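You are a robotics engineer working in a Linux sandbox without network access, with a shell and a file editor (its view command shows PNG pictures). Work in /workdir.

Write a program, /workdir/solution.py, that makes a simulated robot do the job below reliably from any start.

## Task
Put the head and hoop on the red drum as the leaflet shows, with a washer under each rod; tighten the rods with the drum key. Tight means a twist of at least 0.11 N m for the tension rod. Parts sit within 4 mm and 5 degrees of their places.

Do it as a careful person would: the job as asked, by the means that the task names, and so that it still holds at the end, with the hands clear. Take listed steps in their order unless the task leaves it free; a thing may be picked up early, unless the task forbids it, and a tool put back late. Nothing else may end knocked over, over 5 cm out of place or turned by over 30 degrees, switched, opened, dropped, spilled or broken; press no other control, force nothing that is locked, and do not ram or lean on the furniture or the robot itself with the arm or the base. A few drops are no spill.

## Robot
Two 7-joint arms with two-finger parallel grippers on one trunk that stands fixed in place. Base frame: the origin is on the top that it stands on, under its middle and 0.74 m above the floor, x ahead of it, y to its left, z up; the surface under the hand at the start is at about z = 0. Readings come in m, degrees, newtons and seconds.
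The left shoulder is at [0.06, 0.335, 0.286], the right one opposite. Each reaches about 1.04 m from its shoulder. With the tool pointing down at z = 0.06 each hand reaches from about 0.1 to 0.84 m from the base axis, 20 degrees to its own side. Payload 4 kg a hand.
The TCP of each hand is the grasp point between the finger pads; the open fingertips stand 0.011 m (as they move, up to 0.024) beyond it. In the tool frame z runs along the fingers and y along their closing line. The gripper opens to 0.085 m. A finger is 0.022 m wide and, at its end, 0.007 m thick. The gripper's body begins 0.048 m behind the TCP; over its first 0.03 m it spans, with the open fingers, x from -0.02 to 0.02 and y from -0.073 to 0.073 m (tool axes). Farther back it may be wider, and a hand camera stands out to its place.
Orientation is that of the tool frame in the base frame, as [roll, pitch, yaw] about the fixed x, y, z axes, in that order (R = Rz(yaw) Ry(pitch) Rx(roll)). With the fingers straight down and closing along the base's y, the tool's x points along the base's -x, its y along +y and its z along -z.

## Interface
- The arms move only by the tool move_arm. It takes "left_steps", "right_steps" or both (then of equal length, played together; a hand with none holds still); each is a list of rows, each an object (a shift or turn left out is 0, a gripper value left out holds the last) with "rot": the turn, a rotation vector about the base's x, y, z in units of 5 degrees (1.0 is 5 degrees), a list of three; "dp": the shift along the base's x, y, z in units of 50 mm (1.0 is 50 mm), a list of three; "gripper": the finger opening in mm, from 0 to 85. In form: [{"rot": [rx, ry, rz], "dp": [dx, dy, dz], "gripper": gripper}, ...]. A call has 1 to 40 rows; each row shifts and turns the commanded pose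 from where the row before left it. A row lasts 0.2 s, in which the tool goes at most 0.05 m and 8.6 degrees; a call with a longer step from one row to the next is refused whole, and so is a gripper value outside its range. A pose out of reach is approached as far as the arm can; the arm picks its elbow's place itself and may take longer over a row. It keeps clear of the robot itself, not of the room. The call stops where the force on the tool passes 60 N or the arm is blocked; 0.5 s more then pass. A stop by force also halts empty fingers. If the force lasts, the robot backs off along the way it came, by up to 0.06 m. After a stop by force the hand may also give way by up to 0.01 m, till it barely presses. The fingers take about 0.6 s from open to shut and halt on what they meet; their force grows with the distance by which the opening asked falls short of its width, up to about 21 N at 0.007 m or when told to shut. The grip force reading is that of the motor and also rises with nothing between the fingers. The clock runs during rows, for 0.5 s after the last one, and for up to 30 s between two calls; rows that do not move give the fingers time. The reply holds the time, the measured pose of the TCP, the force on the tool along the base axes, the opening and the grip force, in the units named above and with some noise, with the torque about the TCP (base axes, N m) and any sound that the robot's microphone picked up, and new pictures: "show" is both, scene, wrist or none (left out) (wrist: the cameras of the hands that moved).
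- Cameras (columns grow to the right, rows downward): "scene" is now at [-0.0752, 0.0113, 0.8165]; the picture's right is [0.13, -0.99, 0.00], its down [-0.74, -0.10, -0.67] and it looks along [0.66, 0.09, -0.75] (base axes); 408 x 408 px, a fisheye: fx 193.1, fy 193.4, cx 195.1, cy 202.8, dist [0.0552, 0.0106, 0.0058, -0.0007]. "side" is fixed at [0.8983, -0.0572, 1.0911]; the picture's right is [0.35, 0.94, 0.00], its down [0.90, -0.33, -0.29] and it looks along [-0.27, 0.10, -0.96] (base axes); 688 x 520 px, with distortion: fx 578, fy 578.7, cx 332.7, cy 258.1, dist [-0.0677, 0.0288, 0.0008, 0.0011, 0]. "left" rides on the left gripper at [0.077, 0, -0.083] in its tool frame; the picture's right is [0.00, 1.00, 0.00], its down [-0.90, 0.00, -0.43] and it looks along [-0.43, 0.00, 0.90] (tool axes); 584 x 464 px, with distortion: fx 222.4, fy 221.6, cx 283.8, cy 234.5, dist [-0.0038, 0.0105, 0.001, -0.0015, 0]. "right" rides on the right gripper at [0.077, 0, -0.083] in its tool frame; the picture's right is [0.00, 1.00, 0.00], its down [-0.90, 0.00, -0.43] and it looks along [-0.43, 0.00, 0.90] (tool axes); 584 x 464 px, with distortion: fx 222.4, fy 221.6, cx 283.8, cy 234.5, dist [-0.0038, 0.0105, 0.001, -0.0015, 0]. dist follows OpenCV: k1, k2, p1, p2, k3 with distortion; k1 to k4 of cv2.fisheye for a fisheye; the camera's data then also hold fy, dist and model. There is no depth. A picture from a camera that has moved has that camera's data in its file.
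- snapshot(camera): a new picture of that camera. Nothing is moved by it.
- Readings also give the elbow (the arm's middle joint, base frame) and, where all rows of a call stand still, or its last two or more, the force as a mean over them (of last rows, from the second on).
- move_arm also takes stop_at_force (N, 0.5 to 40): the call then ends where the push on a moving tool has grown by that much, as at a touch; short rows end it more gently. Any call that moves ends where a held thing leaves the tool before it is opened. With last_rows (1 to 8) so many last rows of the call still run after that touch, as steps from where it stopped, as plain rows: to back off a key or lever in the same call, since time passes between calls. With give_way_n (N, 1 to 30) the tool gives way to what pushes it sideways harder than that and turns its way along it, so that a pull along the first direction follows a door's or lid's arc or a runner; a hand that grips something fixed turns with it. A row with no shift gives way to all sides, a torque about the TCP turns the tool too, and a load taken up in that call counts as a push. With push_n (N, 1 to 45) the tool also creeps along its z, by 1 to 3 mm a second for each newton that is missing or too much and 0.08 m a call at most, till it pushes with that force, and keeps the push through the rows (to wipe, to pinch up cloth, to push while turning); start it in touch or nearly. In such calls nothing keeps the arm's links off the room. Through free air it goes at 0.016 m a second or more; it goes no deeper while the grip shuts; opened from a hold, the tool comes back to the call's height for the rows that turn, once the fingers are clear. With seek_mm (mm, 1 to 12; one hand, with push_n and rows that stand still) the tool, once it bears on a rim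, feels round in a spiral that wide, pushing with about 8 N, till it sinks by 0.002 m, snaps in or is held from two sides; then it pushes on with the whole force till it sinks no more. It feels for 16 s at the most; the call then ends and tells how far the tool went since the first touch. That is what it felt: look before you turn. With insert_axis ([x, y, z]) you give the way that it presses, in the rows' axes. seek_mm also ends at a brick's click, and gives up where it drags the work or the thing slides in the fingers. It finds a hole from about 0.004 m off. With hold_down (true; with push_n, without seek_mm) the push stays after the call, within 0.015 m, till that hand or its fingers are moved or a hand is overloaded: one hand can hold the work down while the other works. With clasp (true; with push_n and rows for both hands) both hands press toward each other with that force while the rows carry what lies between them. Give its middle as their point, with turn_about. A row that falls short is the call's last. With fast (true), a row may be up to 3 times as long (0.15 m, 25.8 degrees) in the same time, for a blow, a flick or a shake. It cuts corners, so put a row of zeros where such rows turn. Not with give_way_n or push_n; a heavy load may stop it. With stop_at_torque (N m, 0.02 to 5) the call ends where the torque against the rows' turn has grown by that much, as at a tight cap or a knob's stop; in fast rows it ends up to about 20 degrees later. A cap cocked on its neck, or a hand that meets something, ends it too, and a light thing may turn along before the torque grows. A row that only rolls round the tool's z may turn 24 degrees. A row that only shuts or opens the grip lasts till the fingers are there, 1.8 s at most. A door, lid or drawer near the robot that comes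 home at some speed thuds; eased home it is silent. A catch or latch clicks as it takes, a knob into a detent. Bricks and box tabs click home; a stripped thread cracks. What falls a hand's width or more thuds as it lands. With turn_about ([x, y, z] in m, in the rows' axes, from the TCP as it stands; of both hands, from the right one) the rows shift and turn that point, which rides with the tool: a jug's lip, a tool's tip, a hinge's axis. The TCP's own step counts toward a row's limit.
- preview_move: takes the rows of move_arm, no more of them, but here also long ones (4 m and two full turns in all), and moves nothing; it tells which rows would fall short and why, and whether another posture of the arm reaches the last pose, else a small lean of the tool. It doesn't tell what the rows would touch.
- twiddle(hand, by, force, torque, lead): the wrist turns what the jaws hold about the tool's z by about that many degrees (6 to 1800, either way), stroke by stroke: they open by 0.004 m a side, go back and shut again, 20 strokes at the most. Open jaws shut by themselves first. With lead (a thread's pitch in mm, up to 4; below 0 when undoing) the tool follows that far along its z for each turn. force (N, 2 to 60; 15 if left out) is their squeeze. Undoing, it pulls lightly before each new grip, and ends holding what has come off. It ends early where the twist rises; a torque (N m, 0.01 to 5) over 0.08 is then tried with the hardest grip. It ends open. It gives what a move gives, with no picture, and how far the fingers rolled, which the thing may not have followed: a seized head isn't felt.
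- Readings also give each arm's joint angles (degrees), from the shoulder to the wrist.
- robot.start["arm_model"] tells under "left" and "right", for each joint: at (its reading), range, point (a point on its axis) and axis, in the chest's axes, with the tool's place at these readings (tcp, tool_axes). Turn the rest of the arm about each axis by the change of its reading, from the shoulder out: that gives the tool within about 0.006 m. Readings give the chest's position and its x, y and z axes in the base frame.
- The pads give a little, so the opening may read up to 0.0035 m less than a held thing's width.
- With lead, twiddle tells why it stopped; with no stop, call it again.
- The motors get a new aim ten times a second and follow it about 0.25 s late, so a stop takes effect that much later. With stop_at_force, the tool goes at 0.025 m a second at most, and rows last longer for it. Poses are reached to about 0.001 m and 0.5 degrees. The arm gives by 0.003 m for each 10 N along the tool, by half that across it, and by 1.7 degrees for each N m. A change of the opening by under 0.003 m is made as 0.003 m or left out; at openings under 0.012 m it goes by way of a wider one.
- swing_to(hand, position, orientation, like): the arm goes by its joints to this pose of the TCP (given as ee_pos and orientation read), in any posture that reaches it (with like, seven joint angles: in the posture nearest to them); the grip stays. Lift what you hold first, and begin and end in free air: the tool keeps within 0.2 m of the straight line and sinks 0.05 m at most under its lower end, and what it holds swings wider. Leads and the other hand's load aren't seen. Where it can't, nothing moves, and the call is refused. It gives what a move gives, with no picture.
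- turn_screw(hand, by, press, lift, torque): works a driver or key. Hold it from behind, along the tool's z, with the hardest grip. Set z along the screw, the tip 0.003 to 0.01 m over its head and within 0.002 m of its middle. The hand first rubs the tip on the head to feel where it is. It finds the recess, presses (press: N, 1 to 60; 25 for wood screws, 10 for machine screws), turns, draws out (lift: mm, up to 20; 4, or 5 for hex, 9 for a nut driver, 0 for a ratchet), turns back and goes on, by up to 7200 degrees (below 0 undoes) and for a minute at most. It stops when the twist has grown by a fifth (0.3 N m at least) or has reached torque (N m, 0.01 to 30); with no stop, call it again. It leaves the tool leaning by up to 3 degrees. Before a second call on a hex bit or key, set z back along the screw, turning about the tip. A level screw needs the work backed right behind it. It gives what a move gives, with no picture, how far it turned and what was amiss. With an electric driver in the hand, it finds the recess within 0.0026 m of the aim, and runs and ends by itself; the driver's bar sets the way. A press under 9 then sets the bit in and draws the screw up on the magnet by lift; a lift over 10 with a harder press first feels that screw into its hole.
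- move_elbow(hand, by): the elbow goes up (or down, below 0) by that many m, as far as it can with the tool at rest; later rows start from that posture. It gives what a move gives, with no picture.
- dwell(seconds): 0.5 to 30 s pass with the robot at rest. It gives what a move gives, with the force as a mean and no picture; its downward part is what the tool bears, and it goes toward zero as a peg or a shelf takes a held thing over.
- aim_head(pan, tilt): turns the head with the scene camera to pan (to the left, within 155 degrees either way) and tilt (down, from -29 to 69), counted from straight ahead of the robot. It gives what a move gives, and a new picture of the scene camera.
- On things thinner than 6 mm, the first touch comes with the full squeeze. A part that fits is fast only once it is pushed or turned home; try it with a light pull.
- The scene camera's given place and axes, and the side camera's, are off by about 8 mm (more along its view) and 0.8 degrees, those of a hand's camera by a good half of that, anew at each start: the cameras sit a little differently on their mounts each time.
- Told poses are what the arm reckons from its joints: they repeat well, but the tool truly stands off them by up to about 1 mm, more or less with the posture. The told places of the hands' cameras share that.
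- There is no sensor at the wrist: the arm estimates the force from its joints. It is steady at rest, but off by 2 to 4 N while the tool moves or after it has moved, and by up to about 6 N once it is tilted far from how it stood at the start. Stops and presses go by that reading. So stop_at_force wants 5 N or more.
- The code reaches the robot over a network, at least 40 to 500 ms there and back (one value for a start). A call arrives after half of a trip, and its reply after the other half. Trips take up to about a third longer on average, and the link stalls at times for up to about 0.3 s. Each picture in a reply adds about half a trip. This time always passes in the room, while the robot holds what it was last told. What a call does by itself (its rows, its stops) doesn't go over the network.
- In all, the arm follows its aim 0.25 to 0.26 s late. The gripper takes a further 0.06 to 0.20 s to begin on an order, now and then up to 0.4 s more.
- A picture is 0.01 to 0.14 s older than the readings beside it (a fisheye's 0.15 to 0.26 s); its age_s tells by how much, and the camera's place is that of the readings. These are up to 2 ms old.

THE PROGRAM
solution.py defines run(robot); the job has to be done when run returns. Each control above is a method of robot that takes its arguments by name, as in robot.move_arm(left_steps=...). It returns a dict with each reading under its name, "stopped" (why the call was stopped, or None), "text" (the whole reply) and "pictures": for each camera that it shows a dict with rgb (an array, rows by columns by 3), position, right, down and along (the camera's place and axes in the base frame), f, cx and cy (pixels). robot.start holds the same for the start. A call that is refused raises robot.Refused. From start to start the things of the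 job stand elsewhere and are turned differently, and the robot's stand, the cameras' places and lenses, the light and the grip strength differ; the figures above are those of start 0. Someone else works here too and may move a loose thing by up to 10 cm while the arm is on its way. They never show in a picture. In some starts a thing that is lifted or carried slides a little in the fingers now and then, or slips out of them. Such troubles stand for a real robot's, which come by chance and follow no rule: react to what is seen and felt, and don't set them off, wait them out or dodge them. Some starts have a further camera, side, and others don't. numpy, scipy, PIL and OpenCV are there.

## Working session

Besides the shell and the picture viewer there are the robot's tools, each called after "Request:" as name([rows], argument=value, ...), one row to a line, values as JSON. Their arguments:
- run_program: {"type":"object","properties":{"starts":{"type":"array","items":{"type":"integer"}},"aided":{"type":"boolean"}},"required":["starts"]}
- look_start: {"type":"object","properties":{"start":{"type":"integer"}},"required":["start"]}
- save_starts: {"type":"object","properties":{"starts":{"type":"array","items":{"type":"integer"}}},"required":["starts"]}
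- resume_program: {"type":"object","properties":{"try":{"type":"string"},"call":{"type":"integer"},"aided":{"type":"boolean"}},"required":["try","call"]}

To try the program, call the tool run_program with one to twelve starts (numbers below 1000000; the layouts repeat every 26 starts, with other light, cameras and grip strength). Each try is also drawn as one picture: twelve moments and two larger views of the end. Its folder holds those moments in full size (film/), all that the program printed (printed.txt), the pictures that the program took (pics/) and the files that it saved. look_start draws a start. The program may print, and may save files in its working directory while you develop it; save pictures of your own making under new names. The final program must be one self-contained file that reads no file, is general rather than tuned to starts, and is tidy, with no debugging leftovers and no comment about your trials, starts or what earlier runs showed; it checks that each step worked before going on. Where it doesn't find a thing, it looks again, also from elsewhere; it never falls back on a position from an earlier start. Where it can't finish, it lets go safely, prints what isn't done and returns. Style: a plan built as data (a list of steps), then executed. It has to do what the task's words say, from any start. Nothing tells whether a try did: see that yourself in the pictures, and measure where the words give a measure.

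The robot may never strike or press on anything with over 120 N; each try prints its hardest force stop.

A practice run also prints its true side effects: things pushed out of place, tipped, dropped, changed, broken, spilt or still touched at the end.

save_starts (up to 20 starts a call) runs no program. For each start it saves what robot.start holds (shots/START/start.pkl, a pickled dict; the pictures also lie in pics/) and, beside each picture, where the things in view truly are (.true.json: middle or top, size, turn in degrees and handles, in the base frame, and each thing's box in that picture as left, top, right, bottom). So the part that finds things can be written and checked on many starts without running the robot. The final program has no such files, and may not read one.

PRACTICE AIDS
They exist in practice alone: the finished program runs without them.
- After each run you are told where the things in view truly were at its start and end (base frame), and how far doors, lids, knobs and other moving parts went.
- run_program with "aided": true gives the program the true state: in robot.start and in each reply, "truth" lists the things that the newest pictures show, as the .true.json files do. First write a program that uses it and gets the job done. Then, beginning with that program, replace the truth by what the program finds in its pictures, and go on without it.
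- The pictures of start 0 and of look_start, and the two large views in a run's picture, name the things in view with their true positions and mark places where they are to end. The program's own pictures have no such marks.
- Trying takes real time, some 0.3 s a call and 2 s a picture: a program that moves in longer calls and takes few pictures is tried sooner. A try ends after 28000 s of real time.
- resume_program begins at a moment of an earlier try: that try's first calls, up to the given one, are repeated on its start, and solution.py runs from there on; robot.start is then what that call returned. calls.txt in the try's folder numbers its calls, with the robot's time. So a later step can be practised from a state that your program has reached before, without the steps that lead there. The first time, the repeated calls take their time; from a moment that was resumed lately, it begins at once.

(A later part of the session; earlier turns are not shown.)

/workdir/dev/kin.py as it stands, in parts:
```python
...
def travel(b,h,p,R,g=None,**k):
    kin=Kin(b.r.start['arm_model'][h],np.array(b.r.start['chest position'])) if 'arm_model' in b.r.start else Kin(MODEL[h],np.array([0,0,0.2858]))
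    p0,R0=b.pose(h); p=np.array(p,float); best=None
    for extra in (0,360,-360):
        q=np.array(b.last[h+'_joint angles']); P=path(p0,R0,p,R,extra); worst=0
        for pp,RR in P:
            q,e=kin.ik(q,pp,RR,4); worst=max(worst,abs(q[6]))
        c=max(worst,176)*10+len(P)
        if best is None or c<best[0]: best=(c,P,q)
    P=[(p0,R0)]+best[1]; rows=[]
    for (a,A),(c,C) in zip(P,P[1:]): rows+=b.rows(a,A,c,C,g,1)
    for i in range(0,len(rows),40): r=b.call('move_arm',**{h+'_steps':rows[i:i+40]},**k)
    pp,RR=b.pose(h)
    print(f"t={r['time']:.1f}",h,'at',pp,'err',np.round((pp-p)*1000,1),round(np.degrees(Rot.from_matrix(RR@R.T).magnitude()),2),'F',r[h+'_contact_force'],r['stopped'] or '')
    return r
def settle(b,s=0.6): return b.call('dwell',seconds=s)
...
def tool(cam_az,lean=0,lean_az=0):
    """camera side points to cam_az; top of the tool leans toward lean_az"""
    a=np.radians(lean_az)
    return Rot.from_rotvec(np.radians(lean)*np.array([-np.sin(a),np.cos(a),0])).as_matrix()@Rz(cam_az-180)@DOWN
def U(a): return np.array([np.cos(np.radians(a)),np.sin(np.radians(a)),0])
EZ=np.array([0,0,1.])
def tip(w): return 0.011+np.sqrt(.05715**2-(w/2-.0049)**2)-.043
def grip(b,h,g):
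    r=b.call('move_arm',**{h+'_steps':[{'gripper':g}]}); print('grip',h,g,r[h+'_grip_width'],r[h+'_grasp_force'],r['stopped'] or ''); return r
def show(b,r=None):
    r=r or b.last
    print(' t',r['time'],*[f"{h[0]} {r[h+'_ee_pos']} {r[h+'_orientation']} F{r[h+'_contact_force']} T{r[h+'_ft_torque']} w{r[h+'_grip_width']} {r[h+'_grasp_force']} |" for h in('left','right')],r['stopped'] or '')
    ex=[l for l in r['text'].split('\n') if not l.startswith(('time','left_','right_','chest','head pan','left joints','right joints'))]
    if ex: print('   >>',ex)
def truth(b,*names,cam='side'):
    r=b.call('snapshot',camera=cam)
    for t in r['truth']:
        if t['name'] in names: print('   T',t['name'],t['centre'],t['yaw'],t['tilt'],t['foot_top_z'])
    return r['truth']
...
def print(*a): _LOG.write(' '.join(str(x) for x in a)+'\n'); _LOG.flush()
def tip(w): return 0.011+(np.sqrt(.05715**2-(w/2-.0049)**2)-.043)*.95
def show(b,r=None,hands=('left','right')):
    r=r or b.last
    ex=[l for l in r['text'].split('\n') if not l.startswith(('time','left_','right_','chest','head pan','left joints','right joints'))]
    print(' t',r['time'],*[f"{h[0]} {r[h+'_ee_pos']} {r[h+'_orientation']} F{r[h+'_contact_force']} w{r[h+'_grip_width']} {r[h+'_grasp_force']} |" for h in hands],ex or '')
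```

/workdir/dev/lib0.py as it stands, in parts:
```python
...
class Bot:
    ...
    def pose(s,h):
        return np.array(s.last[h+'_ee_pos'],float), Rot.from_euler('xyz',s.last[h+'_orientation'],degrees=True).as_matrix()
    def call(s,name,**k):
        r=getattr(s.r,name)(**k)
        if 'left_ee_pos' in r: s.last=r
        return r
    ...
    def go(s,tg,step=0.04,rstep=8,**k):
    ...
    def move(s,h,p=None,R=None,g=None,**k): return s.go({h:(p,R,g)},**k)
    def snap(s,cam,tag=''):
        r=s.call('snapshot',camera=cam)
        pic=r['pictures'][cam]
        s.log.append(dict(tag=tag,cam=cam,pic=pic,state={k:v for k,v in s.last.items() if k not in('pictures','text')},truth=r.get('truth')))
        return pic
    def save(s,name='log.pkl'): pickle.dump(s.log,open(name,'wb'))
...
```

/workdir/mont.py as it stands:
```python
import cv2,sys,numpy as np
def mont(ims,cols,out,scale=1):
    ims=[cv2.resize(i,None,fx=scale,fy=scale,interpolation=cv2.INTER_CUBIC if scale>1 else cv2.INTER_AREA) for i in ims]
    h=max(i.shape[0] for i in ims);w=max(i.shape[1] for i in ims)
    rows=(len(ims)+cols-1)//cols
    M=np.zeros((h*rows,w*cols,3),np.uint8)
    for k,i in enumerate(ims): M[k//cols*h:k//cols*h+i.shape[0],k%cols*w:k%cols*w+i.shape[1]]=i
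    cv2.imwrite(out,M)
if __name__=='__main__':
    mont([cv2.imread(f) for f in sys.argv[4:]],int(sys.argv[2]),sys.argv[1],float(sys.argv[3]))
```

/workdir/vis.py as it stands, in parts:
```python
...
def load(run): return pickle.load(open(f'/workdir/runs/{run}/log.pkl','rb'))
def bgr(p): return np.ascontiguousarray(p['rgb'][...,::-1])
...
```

```bash
cd /workdir; cat runs/008*/out.txt
cat > dev/e6.py <<'E'
def run(robot):
    b=Bot(robot); b.call('dwell',seconds=.5)
    S=np.array([.5107,-.0496,0]); O=np.array([.5556,.3134,0])
    a=96
    R=tool(a-90); p=O+U(a)*.1065
    travel(b,'left',p+EZ*.12,R,g=25); settle(b); show(b,hands=['left'])
    b.move('left',p+EZ*(.0195+tip(.005)),R); show(b,hands=['left'])
    grip(b,'left',0); show(b,hands=['left']); truth(b,'drum hoop'); b.snap('left')
    b.move('left',p+EZ*.07,R,step=.005); show(b,hands=['left']); truth(b,'drum hoop'); b.snap('left')
    b.move('left',p+EZ*.16,R,step=.01); settle(b,2); show(b,hands=['left']); truth(b,'drum hoop'); b.snap('left')
    b.save()
E
cat dev/lib0.py dev/kin.py dev/e6.py > solution.py
```

```text
 t 121.4 l [0.5662, 0.375, 0.1636] [179.9, -14.0, -96.9] F[3.8, 11.3, -0.1] w0.0405 1.0 | r [0.5349, 0.1339, 0.1609] [-179.7, -14.2, 82.8] F[-3.4, -8.8, -2.8] w0.0405 1.1 | 
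   T drum hoop [0.551, 0.254, 0.138] -73.0 1 [0.121, 0.154]
0.24313821172329125 [-38.5, 46.7, -48.1, 81.0, 20.7, 67.2, 88.8] [27.3, 51.0, -28.3, 61.4, 14.4, 60.6, 33.0]
 t 124.5 l [0.5342, 0.3146, 0.1633] [180.0, -13.9, -84.4] F[1.5, 11.6, -0.8] w0.0405 1.3 | r [0.5549, 0.0726, 0.1606] [-179.8, -14.1, 95.0] F[-1.1, -9.4, -2.4] w0.0405 1.1 | 
   T drum hoop [0.545, 0.193, 0.137] -60.0 1 [0.121, 0.154]
0.24289870316656695 [-35.6, 39.3, -46.2, 93.8, 16.4, 55.6, 72.4] [18.4, 51.1, -33.1, 63.4, 15.1, 63.1, 50.2]
 t 127.5 l [0.504, 0.2498, 0.1634] [179.7, -13.9, -72.3] F[-1.6, 9.6, -1.8] w0.0405 0.8 | r [0.5747, 0.0171, 0.1629] [-179.6, -14.1, 107.1] F[1.2, -9.0, -2.5] w0.0405 1.3 | 
   T drum hoop [0.539, 0.133, 0.138] -48.0 1 [0.121, 0.155]
0.243203680070841 [-28.1, 32.7, -43.1, 103.2, 12.7, 46.1, 54.9] [11.3, 52.6, -37.0, 61.6, 16.1, 68.7, 66.9]
 t 130.6 l [0.4732, 0.1786, 0.162] [179.9, -13.9, -59.7] F[-2.8, 9.3, -1.9] w0.0405 1.4 | r [0.5924, -0.0335, 0.1628] [-180.0, -14.5, 119.4] F[3.0, -6.8, -2.9] w0.0405 1.2 | 
   T drum hoop [0.533, 0.072, 0.138] -36.0 1 [0.12, 0.155]
0.24330164405527557 [-14.4, 26.7, -37.3, 110.3, 10.9, 37.7, 33.3] [5.8, 54.7, -40.0, 58.7, 17.9, 74.2, 83.0]
 t 133.6 l [0.4474, 0.1055, 0.1611] [179.6, -13.8, -47.9] F[-4.7, 8.1, -1.0] w0.0405 0.3 | r [0.6067, -0.0776, 0.1637] [-179.6, -14.4, 131.6] F[4.6, -5.6, -1.8] w0.0405 0.4 | 
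   T drum hoop [0.527, 0.013, 0.137] -24.0 2 [0.118, 0.156]
0.24271147480084249 [4.5, 24.1, -29.0, 111.8, 12.3, 34.2, 8.5] [2.8, 57.3, -41.9, 53.5, 20.4, 81.6, 98.1]
 t 136.6 l [0.4238, 0.0266, 0.1603] [179.8, -13.5, -35.6] F[-5.8, 7.0, -1.3] w0.0405 0.6 | r [0.6182, -0.118, 0.1642] [-179.8, -14.2, 144.0] F[6.4, -6.8, -2.1] w0.0405 1.6 | 
   T drum hoop [0.521, -0.046, 0.137] -11.0 2 [0.118, 0.156]
0.24231328894635554 [26.4, 25.0, -19.0, 108.0, 16.3, 35.7, -19.4] [0.7, 59.2, -43.2, 49.3, 23.3, 87.4, 112.9]
```

Request:
resume_program(try="runs/006_start0", call=49, aided=true)

```text
start 0: the program ran to its end; ended at 84 s after 14 calls; force stops 0; side effects: tom hoop is still touched; picture: runs/009_start0/film.png
truly, at the start (base frame, m): drum shell middle [0.511, -0.05, 0.05], turned 80.0 degrees; drum head middle [0.56, -0.295, 0.069], turned 90.0 degrees; drum hoop middle [0.556, 0.313, 0.015], turned -84.0 degrees; sleeved washer middle [0.694, -0.17, 0.033], turned 90.0 degrees; sleeved washer middle [0.694, -0.132, 0.033], turned 90.0 degrees; sleeved washer middle [0.694, -0.094, 0.033], turned 90.0 degrees; sleeved washer middle [0.694, -0.056, 0.033], turned 90.0 degrees; tension rod middle [0.694, -0.018, 0.03], turned 90.0 degrees; tension rod middle [0.694, 0.02, 0.03], turned 90.0 degrees; tension rod middle [0.694, 0.058, 0.03], turned 90.0 degrees; tension rod middle [0.694, 0.096, 0.03], turned 90.0 degrees; leaflet middle [0.224, 0.027, 0.133], turned 100.0 degrees; drum key middle [0.694, 0.145, 0.05], turned -180.0 degrees
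truly, at the end (base frame, m): drum shell middle [0.511, -0.05, 0.05], turned 80.0 degrees; drum head middle [0.511, -0.051, 0.093], turned 90.0 degrees; drum hoop middle [0.554, 0.336, 0.074], turned -84.0 degrees; sleeved washer middle [0.694, -0.17, 0.033], turned 90.0 degrees; sleeved washer middle [0.694, -0.132, 0.033], turned 90.0 degrees; sleeved washer middle [0.694, -0.094, 0.033], turned 90.0 degrees; sleeved washer middle [0.694, -0.056, 0.033], turned 90.0 degrees; tension rod middle [0.694, -0.018, 0.03], turned 90.0 degrees; tension rod middle [0.694, 0.02, 0.03], turned 90.0 degrees; tension rod middle [0.694, 0.058, 0.03], turned 90.0 degrees; tension rod middle [0.694, 0.096, 0.03], turned 90.0 degrees; yellow patch lead middle [0.415, 0.532, 0.004]; green patch lead middle [0.415, 0.625, 0.004]; yellow patch plug middle [0.276, 0.508, 0.008], turned -90.0 degrees; drum key middle [0.694, 0.145, 0.05], turned -180.0 degrees; yellow patch plug middle [0.276, 0.556, 0.008], turned -90.0 degrees
```

```bash
cd /workdir; cat runs/009*/out.txt
```

```text
t=72.7 left at [0.5444 0.4187 0.1195] err [-0.1 -0.6 -0.5] 0.14 F [0.1, -1.2, -1.0] 
 t 73.8 l [0.5443, 0.4183, 0.1196] [-179.9, 0.1, 6.0] F[0.0, -1.4, -1.1] w0.0248 0.1 | 
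t=75.5 left at [0.5444 0.4194 0.0454] err [-0.1  0.1  1.5] 0.14 F [0.7, -0.1, -0.3] w 0.0248 0.0 
 t 75.5 l [0.5444, 0.4194, 0.0454] [-179.9, 0.1, 6.0] F[0.7, -0.1, -0.3] w0.0248 0.0 | 
grip left 0 0.0032 16.9 
 t 77.0 l [0.5443, 0.4193, 0.0453] [179.9, 0.1, 5.9] F[0.4, -0.2, -0.2] w0.0032 16.9 | 
   T drum hoop [0.556, 0.313, 0.015] -84.0 0 [0.0, 0.03]
t=78.9 left at [0.5444 0.4197 0.0693] err [-0.1  0.4 -0.7] 0.22 F [1.1, 0.3, -2.5] w 0.0032 17.4 
 t 78.9 l [0.5444, 0.4197, 0.0693] [-179.8, 0.1, 6.0] F[1.1, 0.3, -2.5] w0.0032 17.4 | 
   T drum hoop [0.556, 0.315, 0.027] -84.0 6 [0.0, 0.055]
t=81.6 left at [0.5439 0.4198 0.1606] err [-0.6  0.5  0.6] 0.45 F [0.4, 0.7, -3.4] w 0.0049 19.3 
 t 84.2 l [0.544, 0.4196, 0.1609] [179.9, -0.4, 6.0] F[0.3, 0.9, -3.0] w0.0049 18.7 | 
   T drum hoop [0.554, 0.336, 0.074] -84.0 33 [-0.001, 0.148]
```

```bash
cd /workdir; cat > dev/e7.py <<'E'
def run(robot):
    b=Bot(robot); b.call('dwell',seconds=.5)
    travel(b,'right',[0.62,-0.2,0.15],tool(-45))
    p0=b.pose('right')[0]
    def mv(*ds):
        b.call('move_arm',right_steps=[{'dp':[x/.05 for x in d]} for d in ds]); return np.round((b.pose('right')[0]-p0)*1e4).astype(int).tolist()
    print('up-down with x creeping .2', [mv((0.0002,0,.005),(0,0,0),(0,0,-.005)) for i in range(10)])
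    print('up-down with y creeping .2', [mv((0,0.0002,.005),(0,0,0),(0,0,-.005)) for i in range(10)])
    print('back-forth x creeping -.2', [mv((-0.0032,0,0),(0,0,0),(0.003,0,0)) for i in range(10)])
    print('back-forth y creeping -.2', [mv((0,-0.0032,0),(0,0,0),(0,0.003,0)) for i in range(10)])
    print('z steps 1mm', [mv((0,0,-.001)) for i in range(16)])
    print('z steps 2mm up', [mv((0,0,.002)) for i in range(8)])
    print('wait', [mv(*[(0,0,0)]*10) for i in range(3)])
    out=[]
    for i in range(10):
        b.call('move_arm',right_steps=[{'rot':[0,0,1]},{'rot':[0,0,-1],'dp':[.004,0,0]}]); out.append(np.round((b.pose('right')[0]-p0)*1e4).astype(int).tolist())
    print('twist creeping x',out)
E
cat dev/lib0.py dev/kin.py dev/e7.py > solution.py
```

```text
(no output)
```

Request:
resume_program(try="runs/006_start0", call=49)

```text
start 0: the program ran to its end; ended at 156 s after 79 calls; force stops 0; side effects: none; picture: runs/010_start0/film.png
truly, at the start (base frame, m): drum shell middle [0.511, -0.05, 0.05], turned 80.0 degrees; drum head middle [0.56, -0.295, 0.069], turned 90.0 degrees; drum hoop middle [0.556, 0.313, 0.015], turned -84.0 degrees; sleeved washer middle [0.694, -0.17, 0.033], turned 90.0 degrees; sleeved washer middle [0.694, -0.132, 0.033], turned 90.0 degrees; sleeved washer middle [0.694, -0.094, 0.033], turned 90.0 degrees; sleeved washer middle [0.694, -0.056, 0.033], turned 90.0 degrees; tension rod middle [0.694, -0.018, 0.03], turned 90.0 degrees; tension rod middle [0.694, 0.02, 0.03], turned 90.0 degrees; tension rod middle [0.694, 0.058, 0.03], turned 90.0 degrees; tension rod middle [0.694, 0.096, 0.03], turned 90.0 degrees; leaflet middle [0.224, 0.027, 0.133], turned 100.0 degrees; drum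 key middle [0.694, 0.145, 0.05], turned -180.0 degrees
truly, at the end (base frame, m): drum shell middle [0.511, -0.05, 0.05], turned 80.0 degrees; drum head middle [0.511, -0.051, 0.093], turned 90.0 degrees; drum hoop middle [0.556, 0.313, 0.015], turned -84.0 degrees; sleeved washer middle [0.694, -0.17, 0.033], turned 90.0 degrees; sleeved washer middle [0.694, -0.132, 0.033], turned 90.0 degrees; sleeved washer middle [0.694, -0.094, 0.033], turned 90.0 degrees; sleeved washer middle [0.694, -0.056, 0.033], turned 90.0 degrees; tension rod middle [0.694, -0.018, 0.03], turned 90.0 degrees; tension rod middle [0.694, 0.02, 0.03], turned 90.0 degrees; tension rod middle [0.694, 0.058, 0.03], turned 90.0 degrees; tension rod middle [0.694, 0.096, 0.03], turned 90.0 degrees; leaflet middle [0.224, 0.027, 0.133], turned 100.0 degrees; drum key middle [0.694, 0.145, 0.05], turned -180.0 degrees
```

```bash
cd /workdir; cat runs/010*/out.txt
```

```text
t=75.0 right at [ 0.6207 -0.1996  0.1507] err [0.7 0.4 0.7] 0.25 F [0.9, 2.3, -1.4] 
up-down with x creeping .2 [[-7, -2, -5], [-8, -1, -6], [-5, 0, -9], [-5, 0, -4], [6, 1, -1], [6, 1, -3], [3, 1, -6], [14, -2, -1], [13, -2, -3], [13, -2, -1]]
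up-down with y creeping .2 [[11, -2, -3], [16, 0, 1], [13, -1, -4], [14, 7, -2], [13, 8, -5], [15, 9, 0], [16, 9, -3], [13, 9, -7], [17, 15, -1], [18, 15, -2]]
back-forth x creeping -.2 [[14, 13, -8], [11, 16, -1], [9, 18, -4], [7, 19, -1], [7, 21, -3], [2, 20, -10], [3, 20, -9], [1, 21, 0], [-1, 21, -2], [-3, 22, -5]]
back-forth y creeping -.2 [[-4, 21, -5], [-8, 15, -6], [-7, 8, -1], [-7, 6, -4], [-6, 10, -6], [-7, 6, -9], [-6, 2, 1], [-6, -1, -2], [-5, 1, -6], [-4, -2, 1]]
z steps 1mm [[-8, -4, -10], [-8, -3, -20], [-9, -3, -32], [-10, -4, -43], [-11, -3, -55], [-8, -3, -67], [-11, -4, -78], [-12, -5, -78], [-6, -4, -90], [-8, -4, -104], [-8, -5, -115], [-7, -4, -126], [-7, -3, -136], [-11, -5, -149], [-8, -4, -152], [-10, -5, -159]]
z steps 2mm up [[-11, -4, -148], [-8, -4, -123], [-5, -4, -101], [-7, -3, -84], [-6, -4, -61], [-7, -1, -40], [-8, -3, -27], [-8, -3, -6]]
wait [[-9, -4, -7], [-9, -4, -7], [-9, -4, -7]]
twist creeping x [[-9, -4, -5], [-6, -4, -4], [3, -5, -5], [3, -6, -3], [-2, 2, -7], [7, -1, -9], [8, -4, -5], [8, -6, -6], [9, -6, -7], [18, 1, -7]]
```

```bash
cd /workdir; cat >> dev/kin.py <<'E'
def carry(b,d,n,turn=0,push=10,**k):
    mid=(b.pose('left')[0]+b.pose('right')[0])/2-b.pose('right')[0]
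    rows=[{'dp':list(map(float,np.array(d)/n/.05)),'rot':[0,0,turn/n/5]}]*n
    r=b.call('move_arm',left_steps=rows,right_steps=rows,clasp=True,push_n=push,turn_about=list(map(float,mid)),**k); show(b); truth(b,'drum hoop')
def fine(b,h,p,R,tol=.0003,n=4):
    p=np.array(p,float)
    for i in range(n):
        p0,R0=b.pose(h); e=p-p0
        if np.linalg.norm(e[:2])<tol and abs(e[2])<.0007: break
        w=Rot.from_matrix(R@R0.T).as_rotvec(degrees=True)
        b.call('move_arm',**{h+'_steps':[{'dp':list(map(float,(e*.8+EZ*.002)/.05)),'rot':list(map(float,w/5*.5))},{},{'dp':[0,0,-.04]}]})
    print('fine',i,np.round((b.pose(h)[0]-p)*1000,1))
E
cat > dev/e8.py <<'E'
def run(robot):
    b=Bot(robot); b.call('dwell',seconds=.5)
    S=np.array([.5107,-.0496,0])
    carry(b,[-.0103,-.0036,-.012],12,turn=1)
    b.snap('left');b.snap('right')
    carry(b,[0,0,-.032],25,stop_at_force=7)
    b.snap('left');b.snap('right')
    al=145
    b.go({h:(b.pose(h)[0]+U(a)*.012,None,None) for h,a in (('left',al),('right',al+180))},step=.002); truth(b,'drum hoop','drum shell','drum head')
    b.go({h:(b.pose(h)[0]+EZ*.1,None,None) for h in ('left','right')}); truth(b,'drum hoop','drum shell','drum head')
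    travel(b,'left',[.45,.35,.3],tool(0))
    for a in (-55,35,-145):
        c=S+U(a)*.123
        travel(b,'right',c+EZ*.2,tool(a),g=30)
        travel(b,'right',c+EZ*.15,tool(a)); b.snap('right',f'ear{a}')
        travel(b,'right',c+EZ*.15-U(a)*.075,tool(a)); b.snap('right',f'eartop{a}')
        travel(b,'right',c+EZ*.2,tool(a))
    b.save()
E
cat dev/lib0.py dev/kin.py dev/e8.py > solution.py; tail -1 runs/008*/calls.txt
```

```text
112 136.9 s snapshot
```

Request:
resume_program(try="runs/008_start0", call=112, aided=true)

```text
start 0: the program ran to its end; ended at 178 s after 32 calls; force stops 0; side effects: none; picture: runs/011_start0/film.png
truly, at the start (base frame, m): drum shell middle [0.511, -0.05, 0.05], turned 80.0 degrees; drum head middle [0.56, -0.295, 0.069], turned 90.0 degrees; drum hoop middle [0.556, 0.313, 0.015], turned -84.0 degrees; sleeved washer middle [0.694, -0.17, 0.033], turned 90.0 degrees; sleeved washer middle [0.694, -0.132, 0.033], turned 90.0 degrees; sleeved washer middle [0.694, -0.094, 0.033], turned 90.0 degrees; sleeved washer middle [0.694, -0.056, 0.033], turned 90.0 degrees; tension rod middle [0.694, -0.018, 0.03], turned 90.0 degrees; tension rod middle [0.694, 0.02, 0.03], turned 90.0 degrees; tension rod middle [0.694, 0.058, 0.03], turned 90.0 degrees; tension rod middle [0.694, 0.096, 0.03], turned 90.0 degrees; leaflet middle [0.224, 0.027, 0.133], turned 100.0 degrees; drum key middle [0.694, 0.145, 0.05], turned -180.0 degrees
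truly, at the end (base frame, m): drum shell middle [0.511, -0.05, 0.05], turned 80.0 degrees; drum head middle [0.511, -0.051, 0.093], turned 90.0 degrees; drum hoop middle [0.51, -0.049, 0.103], turned -10.0 degrees; sleeved washer middle [0.694, -0.17, 0.033], turned 90.0 degrees; sleeved washer middle [0.694, -0.132, 0.033], turned 90.0 degrees; sleeved washer middle [0.694, -0.094, 0.033], turned 90.0 degrees; sleeved washer middle [0.694, -0.056, 0.033], turned 90.0 degrees; tension rod middle [0.694, -0.018, 0.03], turned 90.0 degrees; tension rod middle [0.694, 0.02, 0.03], turned 90.0 degrees; tension rod middle [0.694, 0.058, 0.03], turned 90.0 degrees; tension rod middle [0.694, 0.096, 0.03], turned 90.0 degrees; leaflet middle [0.224, 0.027, 0.133], turned 100.0 degrees; yellow patch lead middle [0.415, 0.532, 0.004]; yellow patch plug middle [0.276, 0.508, 0.008], turned -90.0 degrees; yellow patch plug middle [0.276, 0.556, 0.008], turned -90.0 degrees; drum key middle [0.694, 0.145, 0.05], turned -180.0 degrees
```

```bash
cd /workdir; cat runs/011*/out.txt; tail -1 runs/011*/calls.txt; python3 -c "
from vis import *
L=load('011_start0')
mont([bgr(L[i]['pic'])[:380] for i in (0,3,4,5,6,7,8,9)],4,'v/a.png',0.8)"
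```

```text
 t 140.9 l [0.412, 0.0213, 0.1489] [-179.9, -13.5, -34.5] F[-6.2, 8.1, -2.3] w0.0405 1.4 | r [0.6089, -0.119, 0.1525] [180.0, -14.0, 145.0] F[7.1, -5.8, -0.8] w0.0405 1.0 | 
   T drum hoop [0.51, -0.049, 0.126] -10.0 2 [0.107, 0.144]
 t 145.7 l [0.411, 0.0216, 0.1255] [-179.9, -13.4, -34.5] F[0.4, 0.1, -0.1] w0.04 0.1 | r [0.6087, -0.1188, 0.1321] [-179.9, -13.9, 145.1] F[0.4, 0.4, 1.5] w0.04 0.2 | ["stopped in row 20 (right hand): the force on the tool changed by as much as was asked; the commanded pose now lies on the row's line, as far along as the tool got"]
   T drum hoop [0.51, -0.049, 0.103] -10.0 3 [0.081, 0.125]
t=147.9 left at [0.4018 0.028  0.1256] err [ 0.6 -0.5  0.1] 0.14 F [1.0, 0.2, -0.4] w 0.04 0.1 
t=147.9 right at [ 0.6183 -0.1253  0.1317] err [-0.2  0.4 -0.4] 0.14 F [-1.3, 0.1, -1.1] w 0.04 0.0 
   T drum shell [0.511, -0.05, 0.05] 80.0 0 [0.0, 0.1]
   T drum head [0.511, -0.051, 0.093] 90.0 0 [0.084, 0.102]
   T drum hoop [0.51, -0.049, 0.103] -10.0 3 [0.081, 0.125]
t=149.3 left at [0.4019 0.0288 0.2258] err [0.1 0.8 0.2] 0.0 F [0.6, 0.3, 0.2] w 0.04 0.0 
t=149.3 right at [ 0.6179 -0.1258  0.2325] err [-0.4 -0.5  0.8] 0.12 F [-0.1, 1.7, -0.6] w 0.04 0.1 
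   T drum shell [0.511, -0.05, 0.05] 80.0 0 [0.0, 0.1]
   T drum head [0.511, -0.051, 0.093] 90.0 0 [0.084, 0.102]
   T drum hoop [0.51, -0.049, 0.103] -10.0 3 [0.081, 0.125]
t=151.9 left at [0.4495 0.3504 0.2995] err [-0.5  0.4 -0.5] 0.17 F [0.8, -0.1, -0.5] 
t=157.7 right at [ 0.582  -0.1495  0.2017] err [0.8 0.9 1.7] 0.35 F [0.0, 1.5, 0.6] 
t=158.7 right at [ 0.5811 -0.1506  0.1486] err [-0.1 -0.2 -1.4] 0.22 F [0.3, 0.5, -0.7] 
t=159.8 right at [ 0.5387 -0.0881  0.1512] err [0.5 0.8 1.2] 0.3 F [-0.8, 0.8, -1.2] 
t=161.0 right at [ 0.5807 -0.1516  0.1994] err [-0.5 -1.2 -0.6] 0.5 F [-0.2, 1.1, -1.0] 
t=164.2 right at [0.6123 0.0217 0.1996] err [ 0.8  0.8 -0.4] 0.41 F [0.4, 1.4, -0.5] 
t=165.1 right at [0.6116 0.0212 0.1507] err [0.1 0.3 0.7] 0.51 F [0.1, -0.2, -0.2] 
t=167.0 right at [ 0.55   -0.0213  0.149 ] err [-0.   0.8 -1. ] 0.24 F [-0.2, 0.8, 0.1] 
t=169.0 right at [0.6116 0.0201 0.2012] err [ 0.1 -0.8  1.2] 0.25 F [-0.3, 1.0, -0.7] 
t=174.2 right at [ 0.409  -0.1206  0.1991] err [-0.9 -0.5 -0.9] 0.24 F [1.4, 1.6, -0.6] 
t=175.2 right at [ 0.4094 -0.1198  0.1494] err [-0.5  0.3 -0.6] 0.3 F [0.7, 0.2, -0.7] 
t=176.2 right at [ 0.4714 -0.077   0.15  ] err [0.  0.1 0. ] 0.46 F [-0.1, 1.4, -1.1] 
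t=178.3 right at [ 0.4109 -0.1201  0.2   ] err [1. 0. 0.] 0.3 F [0.6, 1.1, 0.7] 
144 178.3 s move_arm
```

View /workdir/v/a.png

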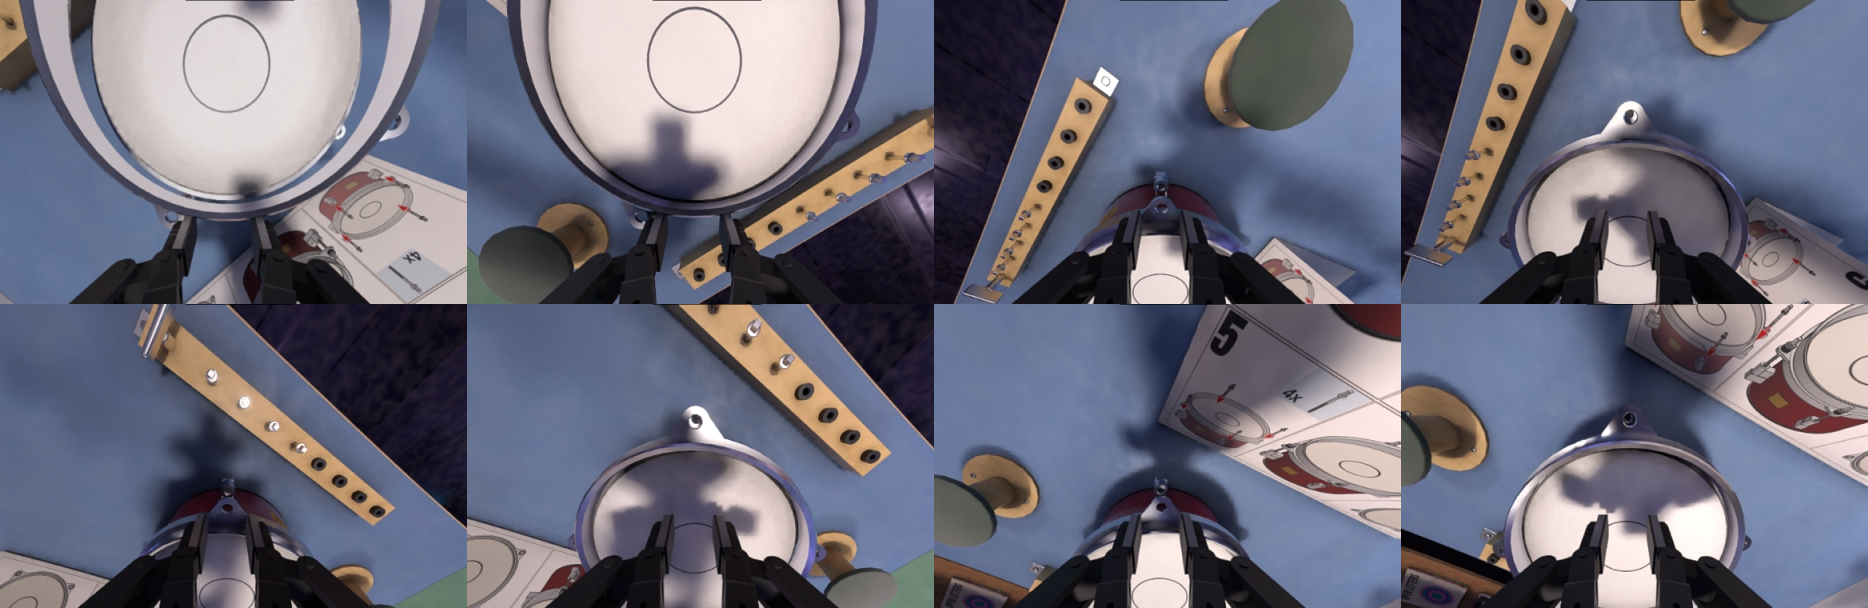

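```bash
cd /workdir; mkdir -p src; cat > src/a_base.py <<'E'
"""Assemble the red drum: head, hoop, four washers, four rods, then tighten with the key.

Lengths are in metres and angles in degrees, in the robot's base frame. Everything is
found with the two hand cameras, by fitting outlines of the parts to the pictures.
"""
from dataclasses import dataclass, field

import cv2
import numpy as np
from scipy.ndimage import gaussian_filter1d
from scipy.optimize import least_squares, minimize
from scipy.spatial.transform import Rotation

HANDS = ("left", "right")
UP = np.array([0.0, 0.0, 1.0])
CAMERA_AT = np.array([0.077, 0.0, -0.083])
FINGER_HALF = 0.011

# Shapes of the parts. A (radius, height) pair is a circular edge, measured from the part's foot.
SHELL_RIM = ((0.1000, 0.0965), (0.0918, 0.0965))
SHELL_RADIUS, SHELL_TOP = 0.100, 0.100
LUG_CIRCLE, LUG_TOP, LUG_RADIUS = 0.123, 0.065, 0.0077
HEAD_RING, HEAD_TALL, HEAD_RADIUS = 0.0327, 0.0175, 0.1085
HEAD_ON_STAND, SEAT = 0.060, 0.084
HOOP_LIP = (0.1092, 0.0283)
HOOP_INNER_TOP, HOOP_INNER_FOOT = (0.1040, 0.0262), (0.1040, 0.0080)
EAR_TOP, EAR_HOLE, EAR_ROUND = 0.0110, 0.0050, 0.0100
RACK_TOP, RACK_HALF, RACK_PITCH, KEY_SLOT = 0.030, 0.015, 0.038, 0.315
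WASHER_RADIUS, WASHER_TALL, WASHER_BORE, SLEEVE = 0.0072, 0.008, 0.0030, 0.003
ROD_LONG, ROD_HEAD, ROD_SQUARE, ROD_COLLAR = 0.060, 0.012, 0.0054, 0.0055
KEY_TALL, KEY_WING, KEY_THICK = 0.040, 0.046, 0.0055


class Trouble(Exception):
    """A step did not come out as it should."""


# ---------------------------------------------------------------- geometry

def heading(angle):
    """Level unit vector(s) at this angle from the base's x."""
    a = np.radians(angle)
    return np.stack([np.cos(a), np.sin(a), np.zeros_like(a)], -1)


def bearing(vector):
    return float(np.degrees(np.arctan2(vector[1], vector[0])))


def wrap(angle, period=360.0):
    return (angle + period / 2) % period - period / 2


def norm(vector):
    return float(np.linalg.norm(vector))


def level(point, z=0.0):
    return np.array([point[0], point[1], z])


def turn(rotvec):
    return Rotation.from_rotvec(rotvec, degrees=True).as_matrix()


def rotvec(matrix):
    return Rotation.from_matrix(matrix).as_rotvec(degrees=True)


def tool_axes(camera_side, lean=0.0, toward=0.0):
    """Fingers down, the camera on the side `camera_side`, the wrist leaning `toward` a heading."""
    return turn(lean * heading(toward + 90)) @ turn(camera_side * UP) @ np.diag([1.0, -1.0, -1.0])


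def fingertip(opening):
    """How far the fingertips stand beyond the TCP at this opening."""
    return 0.011 + 0.95 * (np.sqrt(0.05715 ** 2 - (opening / 2 - 0.0049) ** 2) - 0.043)


# An outline is an array of rows (x, y, z, tx, ty, tz): points on edges, with their tangents.

def arc(radius, z, count=90, start=0.0, end=360.0, centre=(0.0, 0.0)):
    angles = start + (end - start) * (np.arange(count) + 0.5) / count
    return np.hstack([level(centre, z) + radius * heading(angles), heading(angles + 90)])


def segment(a, b, count=8):
    a, b = np.array(a, float), np.array(b, float)
    points = a + np.outer((np.arange(count) + 0.5) / count, b - a)
    return np.hstack([points, np.tile((b - a) / norm(b - a), (count, 1))])


def placed(outline, origin, yaw=0.0, tilt=(0.0, 0.0)):
    axes = turn([tilt[0], tilt[1], 0.0]) @ turn(yaw * UP)
    return np.hstack([outline[:, :3] @ axes.T + origin, outline[:, 3:] @ axes.T])
E
cat > src/b_view.py <<'E'


# ---------------------------------------------------------------- pictures

def sample(image, pixels):
    flat = pixels.reshape(-1, 2).astype(np.float32)
    padded = np.resize(flat, (-(-len(flat) // 512), 512, 2))
    values = cv2.remap(image, padded, None, cv2.INTER_LINEAR, borderMode=cv2.BORDER_REPLICATE)
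    return values.reshape(-1, *image.shape[2:])[:len(flat)].reshape(pixels.shape[:-1] + image.shape[2:])


class View:
    """A hand camera's picture with the place it was taken from."""

    def __init__(self, picture, tcp, axes, opening, mount):
        self.picture, self.tcp, self.axes, self.opening = picture, tcp, axes, opening
        self.rgb = picture["rgb"].astype(np.float32)
        self.log = np.log(self.rgb + 15)
        told = np.array([picture["right"], picture["down"], picture["along"]], float).T
        self.told = np.array(picture["position"], float), Rotation.from_matrix(told).as_matrix()
        self.tensors = {}
        self.remount(mount)
        self.open_sight = self.outside_gripper()

    def remount(self, mount):
        """Correct the told camera pose by a shift and a turn (rad) in the camera's axes."""
        place, axes = self.told
        self.eye = place + axes @ mount[:3]
        self.frame = axes @ Rotation.from_rotvec(mount[3:]).as_matrix()

    def project(self, points):
        c = (points - self.eye) @ self.frame
        depth = np.maximum(c[..., 2], 1e-3)
        x, y = np.clip(c[..., 0] / depth, -3, 3), np.clip(c[..., 1] / depth, -3, 3)
        k1, k2, p1, p2, k3 = self.picture["dist"]
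        r2 = x * x + y * y
        flat = np.minimum(r2, 3.2)
        gain = 1 + flat * (k1 + flat * (k2 + flat * k3))
        u = x * gain + 2 * p1 * x * y + p2 * (r2 + 2 * x * x)
        v = y * gain + p1 * (r2 + 2 * y * y) + 2 * p2 * x * y
        p = self.picture
        return np.stack([p["f"] * u + p["cx"], p["fy"] * v + p["cy"]], -1)

    def outside_gripper(self):
        """Mask of the pixels that the hand's own gripper leaves free."""
        half, tip = self.opening / 2, fingertip(self.opening)
        finger = [(0.0125, half - 0.001, tip + 0.001), (0.0125, half + 0.009, tip + 0.001),
                  (0.0135, half - 0.001, tip - 0.04), (0.0135, half + 0.014, tip - 0.03)]
        links = [(0.021, half - 0.003, tip - 0.036), (0.021, half + 0.026, tip - 0.036),
                 (0.021, 0.078, -0.05), (0.021, 0.0, -0.075), (0.021, 0.07, -0.075)]
        palm = [(0.022, -0.04, -0.046), (0.022, 0.04, -0.046), (0.04, -0.04, -0.08), (0.04, 0.04, -0.08)]
        mask = np.zeros(self.rgb.shape[:2], np.uint8)
        mask[4:-4, 4:-4] = 1
        for corners in (finger, links, palm):
            for side in (1, -1):
                body = np.array([(x * s, y * side, z) for x, y, z in corners for s in (1, -1)])
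                pixels = self.project(self.tcp + body @ self.axes.T).astype(np.int32)
                cv2.fillConvexPoly(mask, cv2.convexHull(pixels), 0)
        return cv2.erode(mask, np.ones((3, 3), np.uint8)).astype(np.float32)

    def sees(self, points):
        return sample(self.open_sight, self.project(points)) > 0.99

    def trace(self, outline):
        """Pixels of an outline and its unit normals in the picture."""
        pixels = self.project(outline[..., :3])
        along = self.project(outline[..., :3] + 2e-4 * outline[..., 3:]) - pixels
        along /= np.linalg.norm(along, axis=-1, keepdims=True) + 1e-12
        return pixels, np.stack([along[..., 1], -along[..., 0]], -1)

    def tensor(self, blur):
        """Colour structure tensor, scaled so that faint and strong edges count nearly alike."""
        if blur not in self.tensors:
            smooth = cv2.GaussianBlur(self.log, (0, 0), blur)
            gx, gy = (cv2.Scharr(smooth, -1, *d) * (blur + 0.7) / 32 for d in ((1, 0), (0, 1)))
            parts = np.dstack([(gx * gx).sum(2), (gx * gy).sum(2), (gy * gy).sum(2)])
            size = np.sqrt(parts[..., 0] + parts[..., 2])
            floor = 0.04 + 0.6 * cv2.dilate(size, np.ones((3, 3), np.uint8))
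            self.tensors[blur] = parts / ((size + 1e-4) * floor)[..., None] * self.open_sight[..., None]
        return self.tensors[blur]

    def edges(self, outline, blur=0.7):
        """For each outline point, about 1 on an edge that runs its way, and 0 on average elsewhere."""
        pixels, n = self.trace(outline)
        t = sample(self.tensor(blur), pixels)
        across = t[..., 0] * n[..., 0] ** 2 + 2 * t[..., 1] * n[..., 0] * n[..., 1] + t[..., 2] * n[..., 1] ** 2
        whole = t[..., 0] + t[..., 2]
        return across * (across / (whole + 1e-6)) ** 2 - 0.31 * whole

    def colours(self, points):
        return sample(self.rgb, self.project(points))

    def dark_line(self, outline, reach):
        """Where a thin dark line crosses the outline's normals, within `reach` pixels."""
        pixels, normals = self.trace(outline)
        steps = np.arange(-reach, reach + 0.01, 0.25)
        across = sample(self.log.mean(2), pixels[:, None] + normals[:, None] * steps[:, None])
        ridge = gaussian_filter1d(across, 3.5, axis=1, order=2, mode="nearest")
        rows, best = np.arange(len(ridge)), ridge[:, 2:-2].argmax(1) + 2
        a, b, c = (ridge[rows, best + k] for k in (-1, 0, 1))
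        offset = steps[best] + 0.125 * (a - c) / np.minimum(a - 2 * b + c, -1e-9)
        good = self.sees(outline[:, :3]) & (abs(offset) < reach - 0.6) & (b > 8e-4)
        return pixels + normals * offset[:, None], normals, good


def agreement(views, outline_in, blur=0.7):
    """Mean edge response of `outline_in(view)` over the points that the views see."""
    total, count = 0.0, 0
    for view in views:
        outline = outline_in(view)
        total += view.edges(outline, blur).sum()
        count += view.sees(outline[:, :3]).sum()
    return total / max(count, 1)


def fit(views, model, guess, steps, blurs=(1.5, 0.7)):
    """Move `guess` so that the outlines `model(values, view)` lie on edges; also give the match."""
    values, steps = np.array(guess, float), np.array(steps, float)
    for blur in blurs:
        def cost(change):
            moved = values + change * steps
            return -sum(view.edges(model(moved, view), blur).sum() for view in views)
        simplex = np.vstack([np.zeros(len(values)), np.eye(len(values)) * blur])
        found = minimize(cost, simplex[0], method="Nelder-Mead",
                         options={"initial_simplex": simplex, "xatol": 0.03, "fatol": 0.02, "maxfev": 500})
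        values = values + found.x * steps
    return values, agreement(views, lambda view: model(values, view))


def grid(centre, reach, step, z=0.0):
    """Level grid of points within `reach` (one value, or one each for x and y) of a centre."""
    rx, ry = np.broadcast_to(reach, 2)
    xs, ys = (np.arange(-round(r / step), round(r / step) + 1) * step for r in (rx, ry))
    return level(centre, z) + np.stack(np.meshgrid(xs, ys, [0.0], indexing="ij"), -1).reshape(-1, 3)


def search(views, outline, origins, blur):
    """The origin at which an outline meets the most edges."""
    shifts = np.hstack([origins, np.zeros_like(origins)])
    scores = np.concatenate([sum(view.edges(outline + part[:, None], blur).sum(1) for view in views)
                             for part in np.array_split(shifts, -(-len(shifts) // 500))])
    return origins[scores.argmax()]
E
cat > dv.py <<'E'
# offline helpers
import glob,pickle,numpy as np,cv2
from mont import mont
for f in sorted(glob.glob('/workdir/src/[a-y]_*.py')): exec(compile(open(f).read(),f,'exec'))
def rundir(run): return sorted(glob.glob(f'/workdir/runs/{run}*'))[0]
def load(run,name='log.pkl'): return pickle.load(open(rundir(run)+'/'+name,'rb'))
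def mkview(l,mount):
    h=l['cam']; s=l['state']
    return View(l['pic'],np.array(s[h+'_ee_pos']),Rotation.from_euler('xyz',s[h+'_orientation'],degrees=True).as_matrix(),s[h+'_grip_width'],mount[h] if isinstance(mount,dict) else mount)
_x=np.load('/workdir/cal0.npy'); M0={'right':_x[:6],'left':_x[6:12]}
def draw(v,outlines=(),S=2,box=None,mask=False,gamma=.8):
    im=(255*(v.rgb[...,::-1]/255)**gamma).astype(np.uint8)
    if mask: im[v.open_sight<.5]=im[v.open_sight<.5]//2+np.array([0,60,0],np.uint8)
    x0,y0,x1,y1=box or (0,0,im.shape[1],im.shape[0])
    im=cv2.copyMakeBorder(im,200,200,200,200,cv2.BORDER_CONSTANT)[y0+200:y1+200,x0+200:x1+200]
    im=cv2.resize(im,None,fx=S,fy=S,interpolation=cv2.INTER_CUBIC)
    for k,o in enumerate(outlines):
        for u in v.project(o[:,:3]): cv2.circle(im,tuple(np.round(((u-[x0,y0]+.5)*S-.5)*16).astype(int).tolist()),16 if S>2.5 else 8,[(0,255,0),(0,0,255),(0,255,255),(255,255,0)][k%4],-1,cv2.LINE_AA,4)
    return im
def around(v,p,r): u=np.clip(v.project(np.array(p,float)),0,[583,463]).astype(int); return (int(u[0]-r),int(u[1]-r),int(u[0]+r),int(u[1]+r))
mm=lambda x:np.round(np.array(x)*1000,2).tolist()
E
cat > t1.py <<'E'
from dv import *
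import time
L=load('011'); V=[mkview(l,M0) for l in L]
ring=arc(HEAD_RING,0)
def fitring(views,c):
    c=np.array(c)
    for w in (5,2.5):
        E=[v.dark_line(placed(ring,c),w) for v in views]
        f=lambda c:np.concatenate([((v.project(ring[:,:3]+c)-e)*n).sum(1)[ok] for v,(e,n,ok) in zip(views,E)])
        c=least_squares(f,c,loss='soft_l1',f_scale=.3,x_scale=1e-3).x
    return c,np.median(abs(f(c))),len(f(c))
HO=np.vstack([arc(*HOOP_LIP),arc(*HOOP_INNER_TOP),arc(*HOOP_INNER_FOOT)])
ims=[]
for i,z in ((0,.111),(1,.111),(2,.088),(3,.088)):
    v=V[i]; c,e,n=fitring([v],[.511,-.051,.1015]); t=time.time()
    x,s=fit([v],lambda x,v:placed(HO,x[:3],0,x[3:]),[.51,-.049,z,0,0],[.001,.001,.001,.5,.5],(3,1.5,.7))
    print(mm(c),e,n,'hoop',mm(x[:3]),x[3:].round(2),s,time.time()-t)
    ims.append(draw(v,[placed(HO,x[:3],0,x[3:]),placed(ring,c)],1.6,mask=True))
mont(ims,2,'v/a.png')
E
python3 t1.py
```

```text
[510.9, -49.34, 99.88] 0.052401856666145594 90 hoop [510.55, -48.48, 110.33] [-1.97  0.21] 0.7494350204285052 0.16996216773986816
[510.62, -50.46, 100.79] 0.044510953825026206 90 hoop [510.93, -49.81, 110.98] [-1.22  1.51] 0.7506805893439534 0.14368271827697754
[510.83, -49.11, 100.05] 0.06449080900405818 67 hoop [513.45, -49.99, 87.12] [0.26 1.26] 0.6535916776048191 0.14574241638183594
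[510.65, -50.26, 101.01] 0.06995244612686122 90 hoop [510.92, -49.5, 88.87] [-1.6  -0.02] 0.7873412737835618 0.1423206329345703
```

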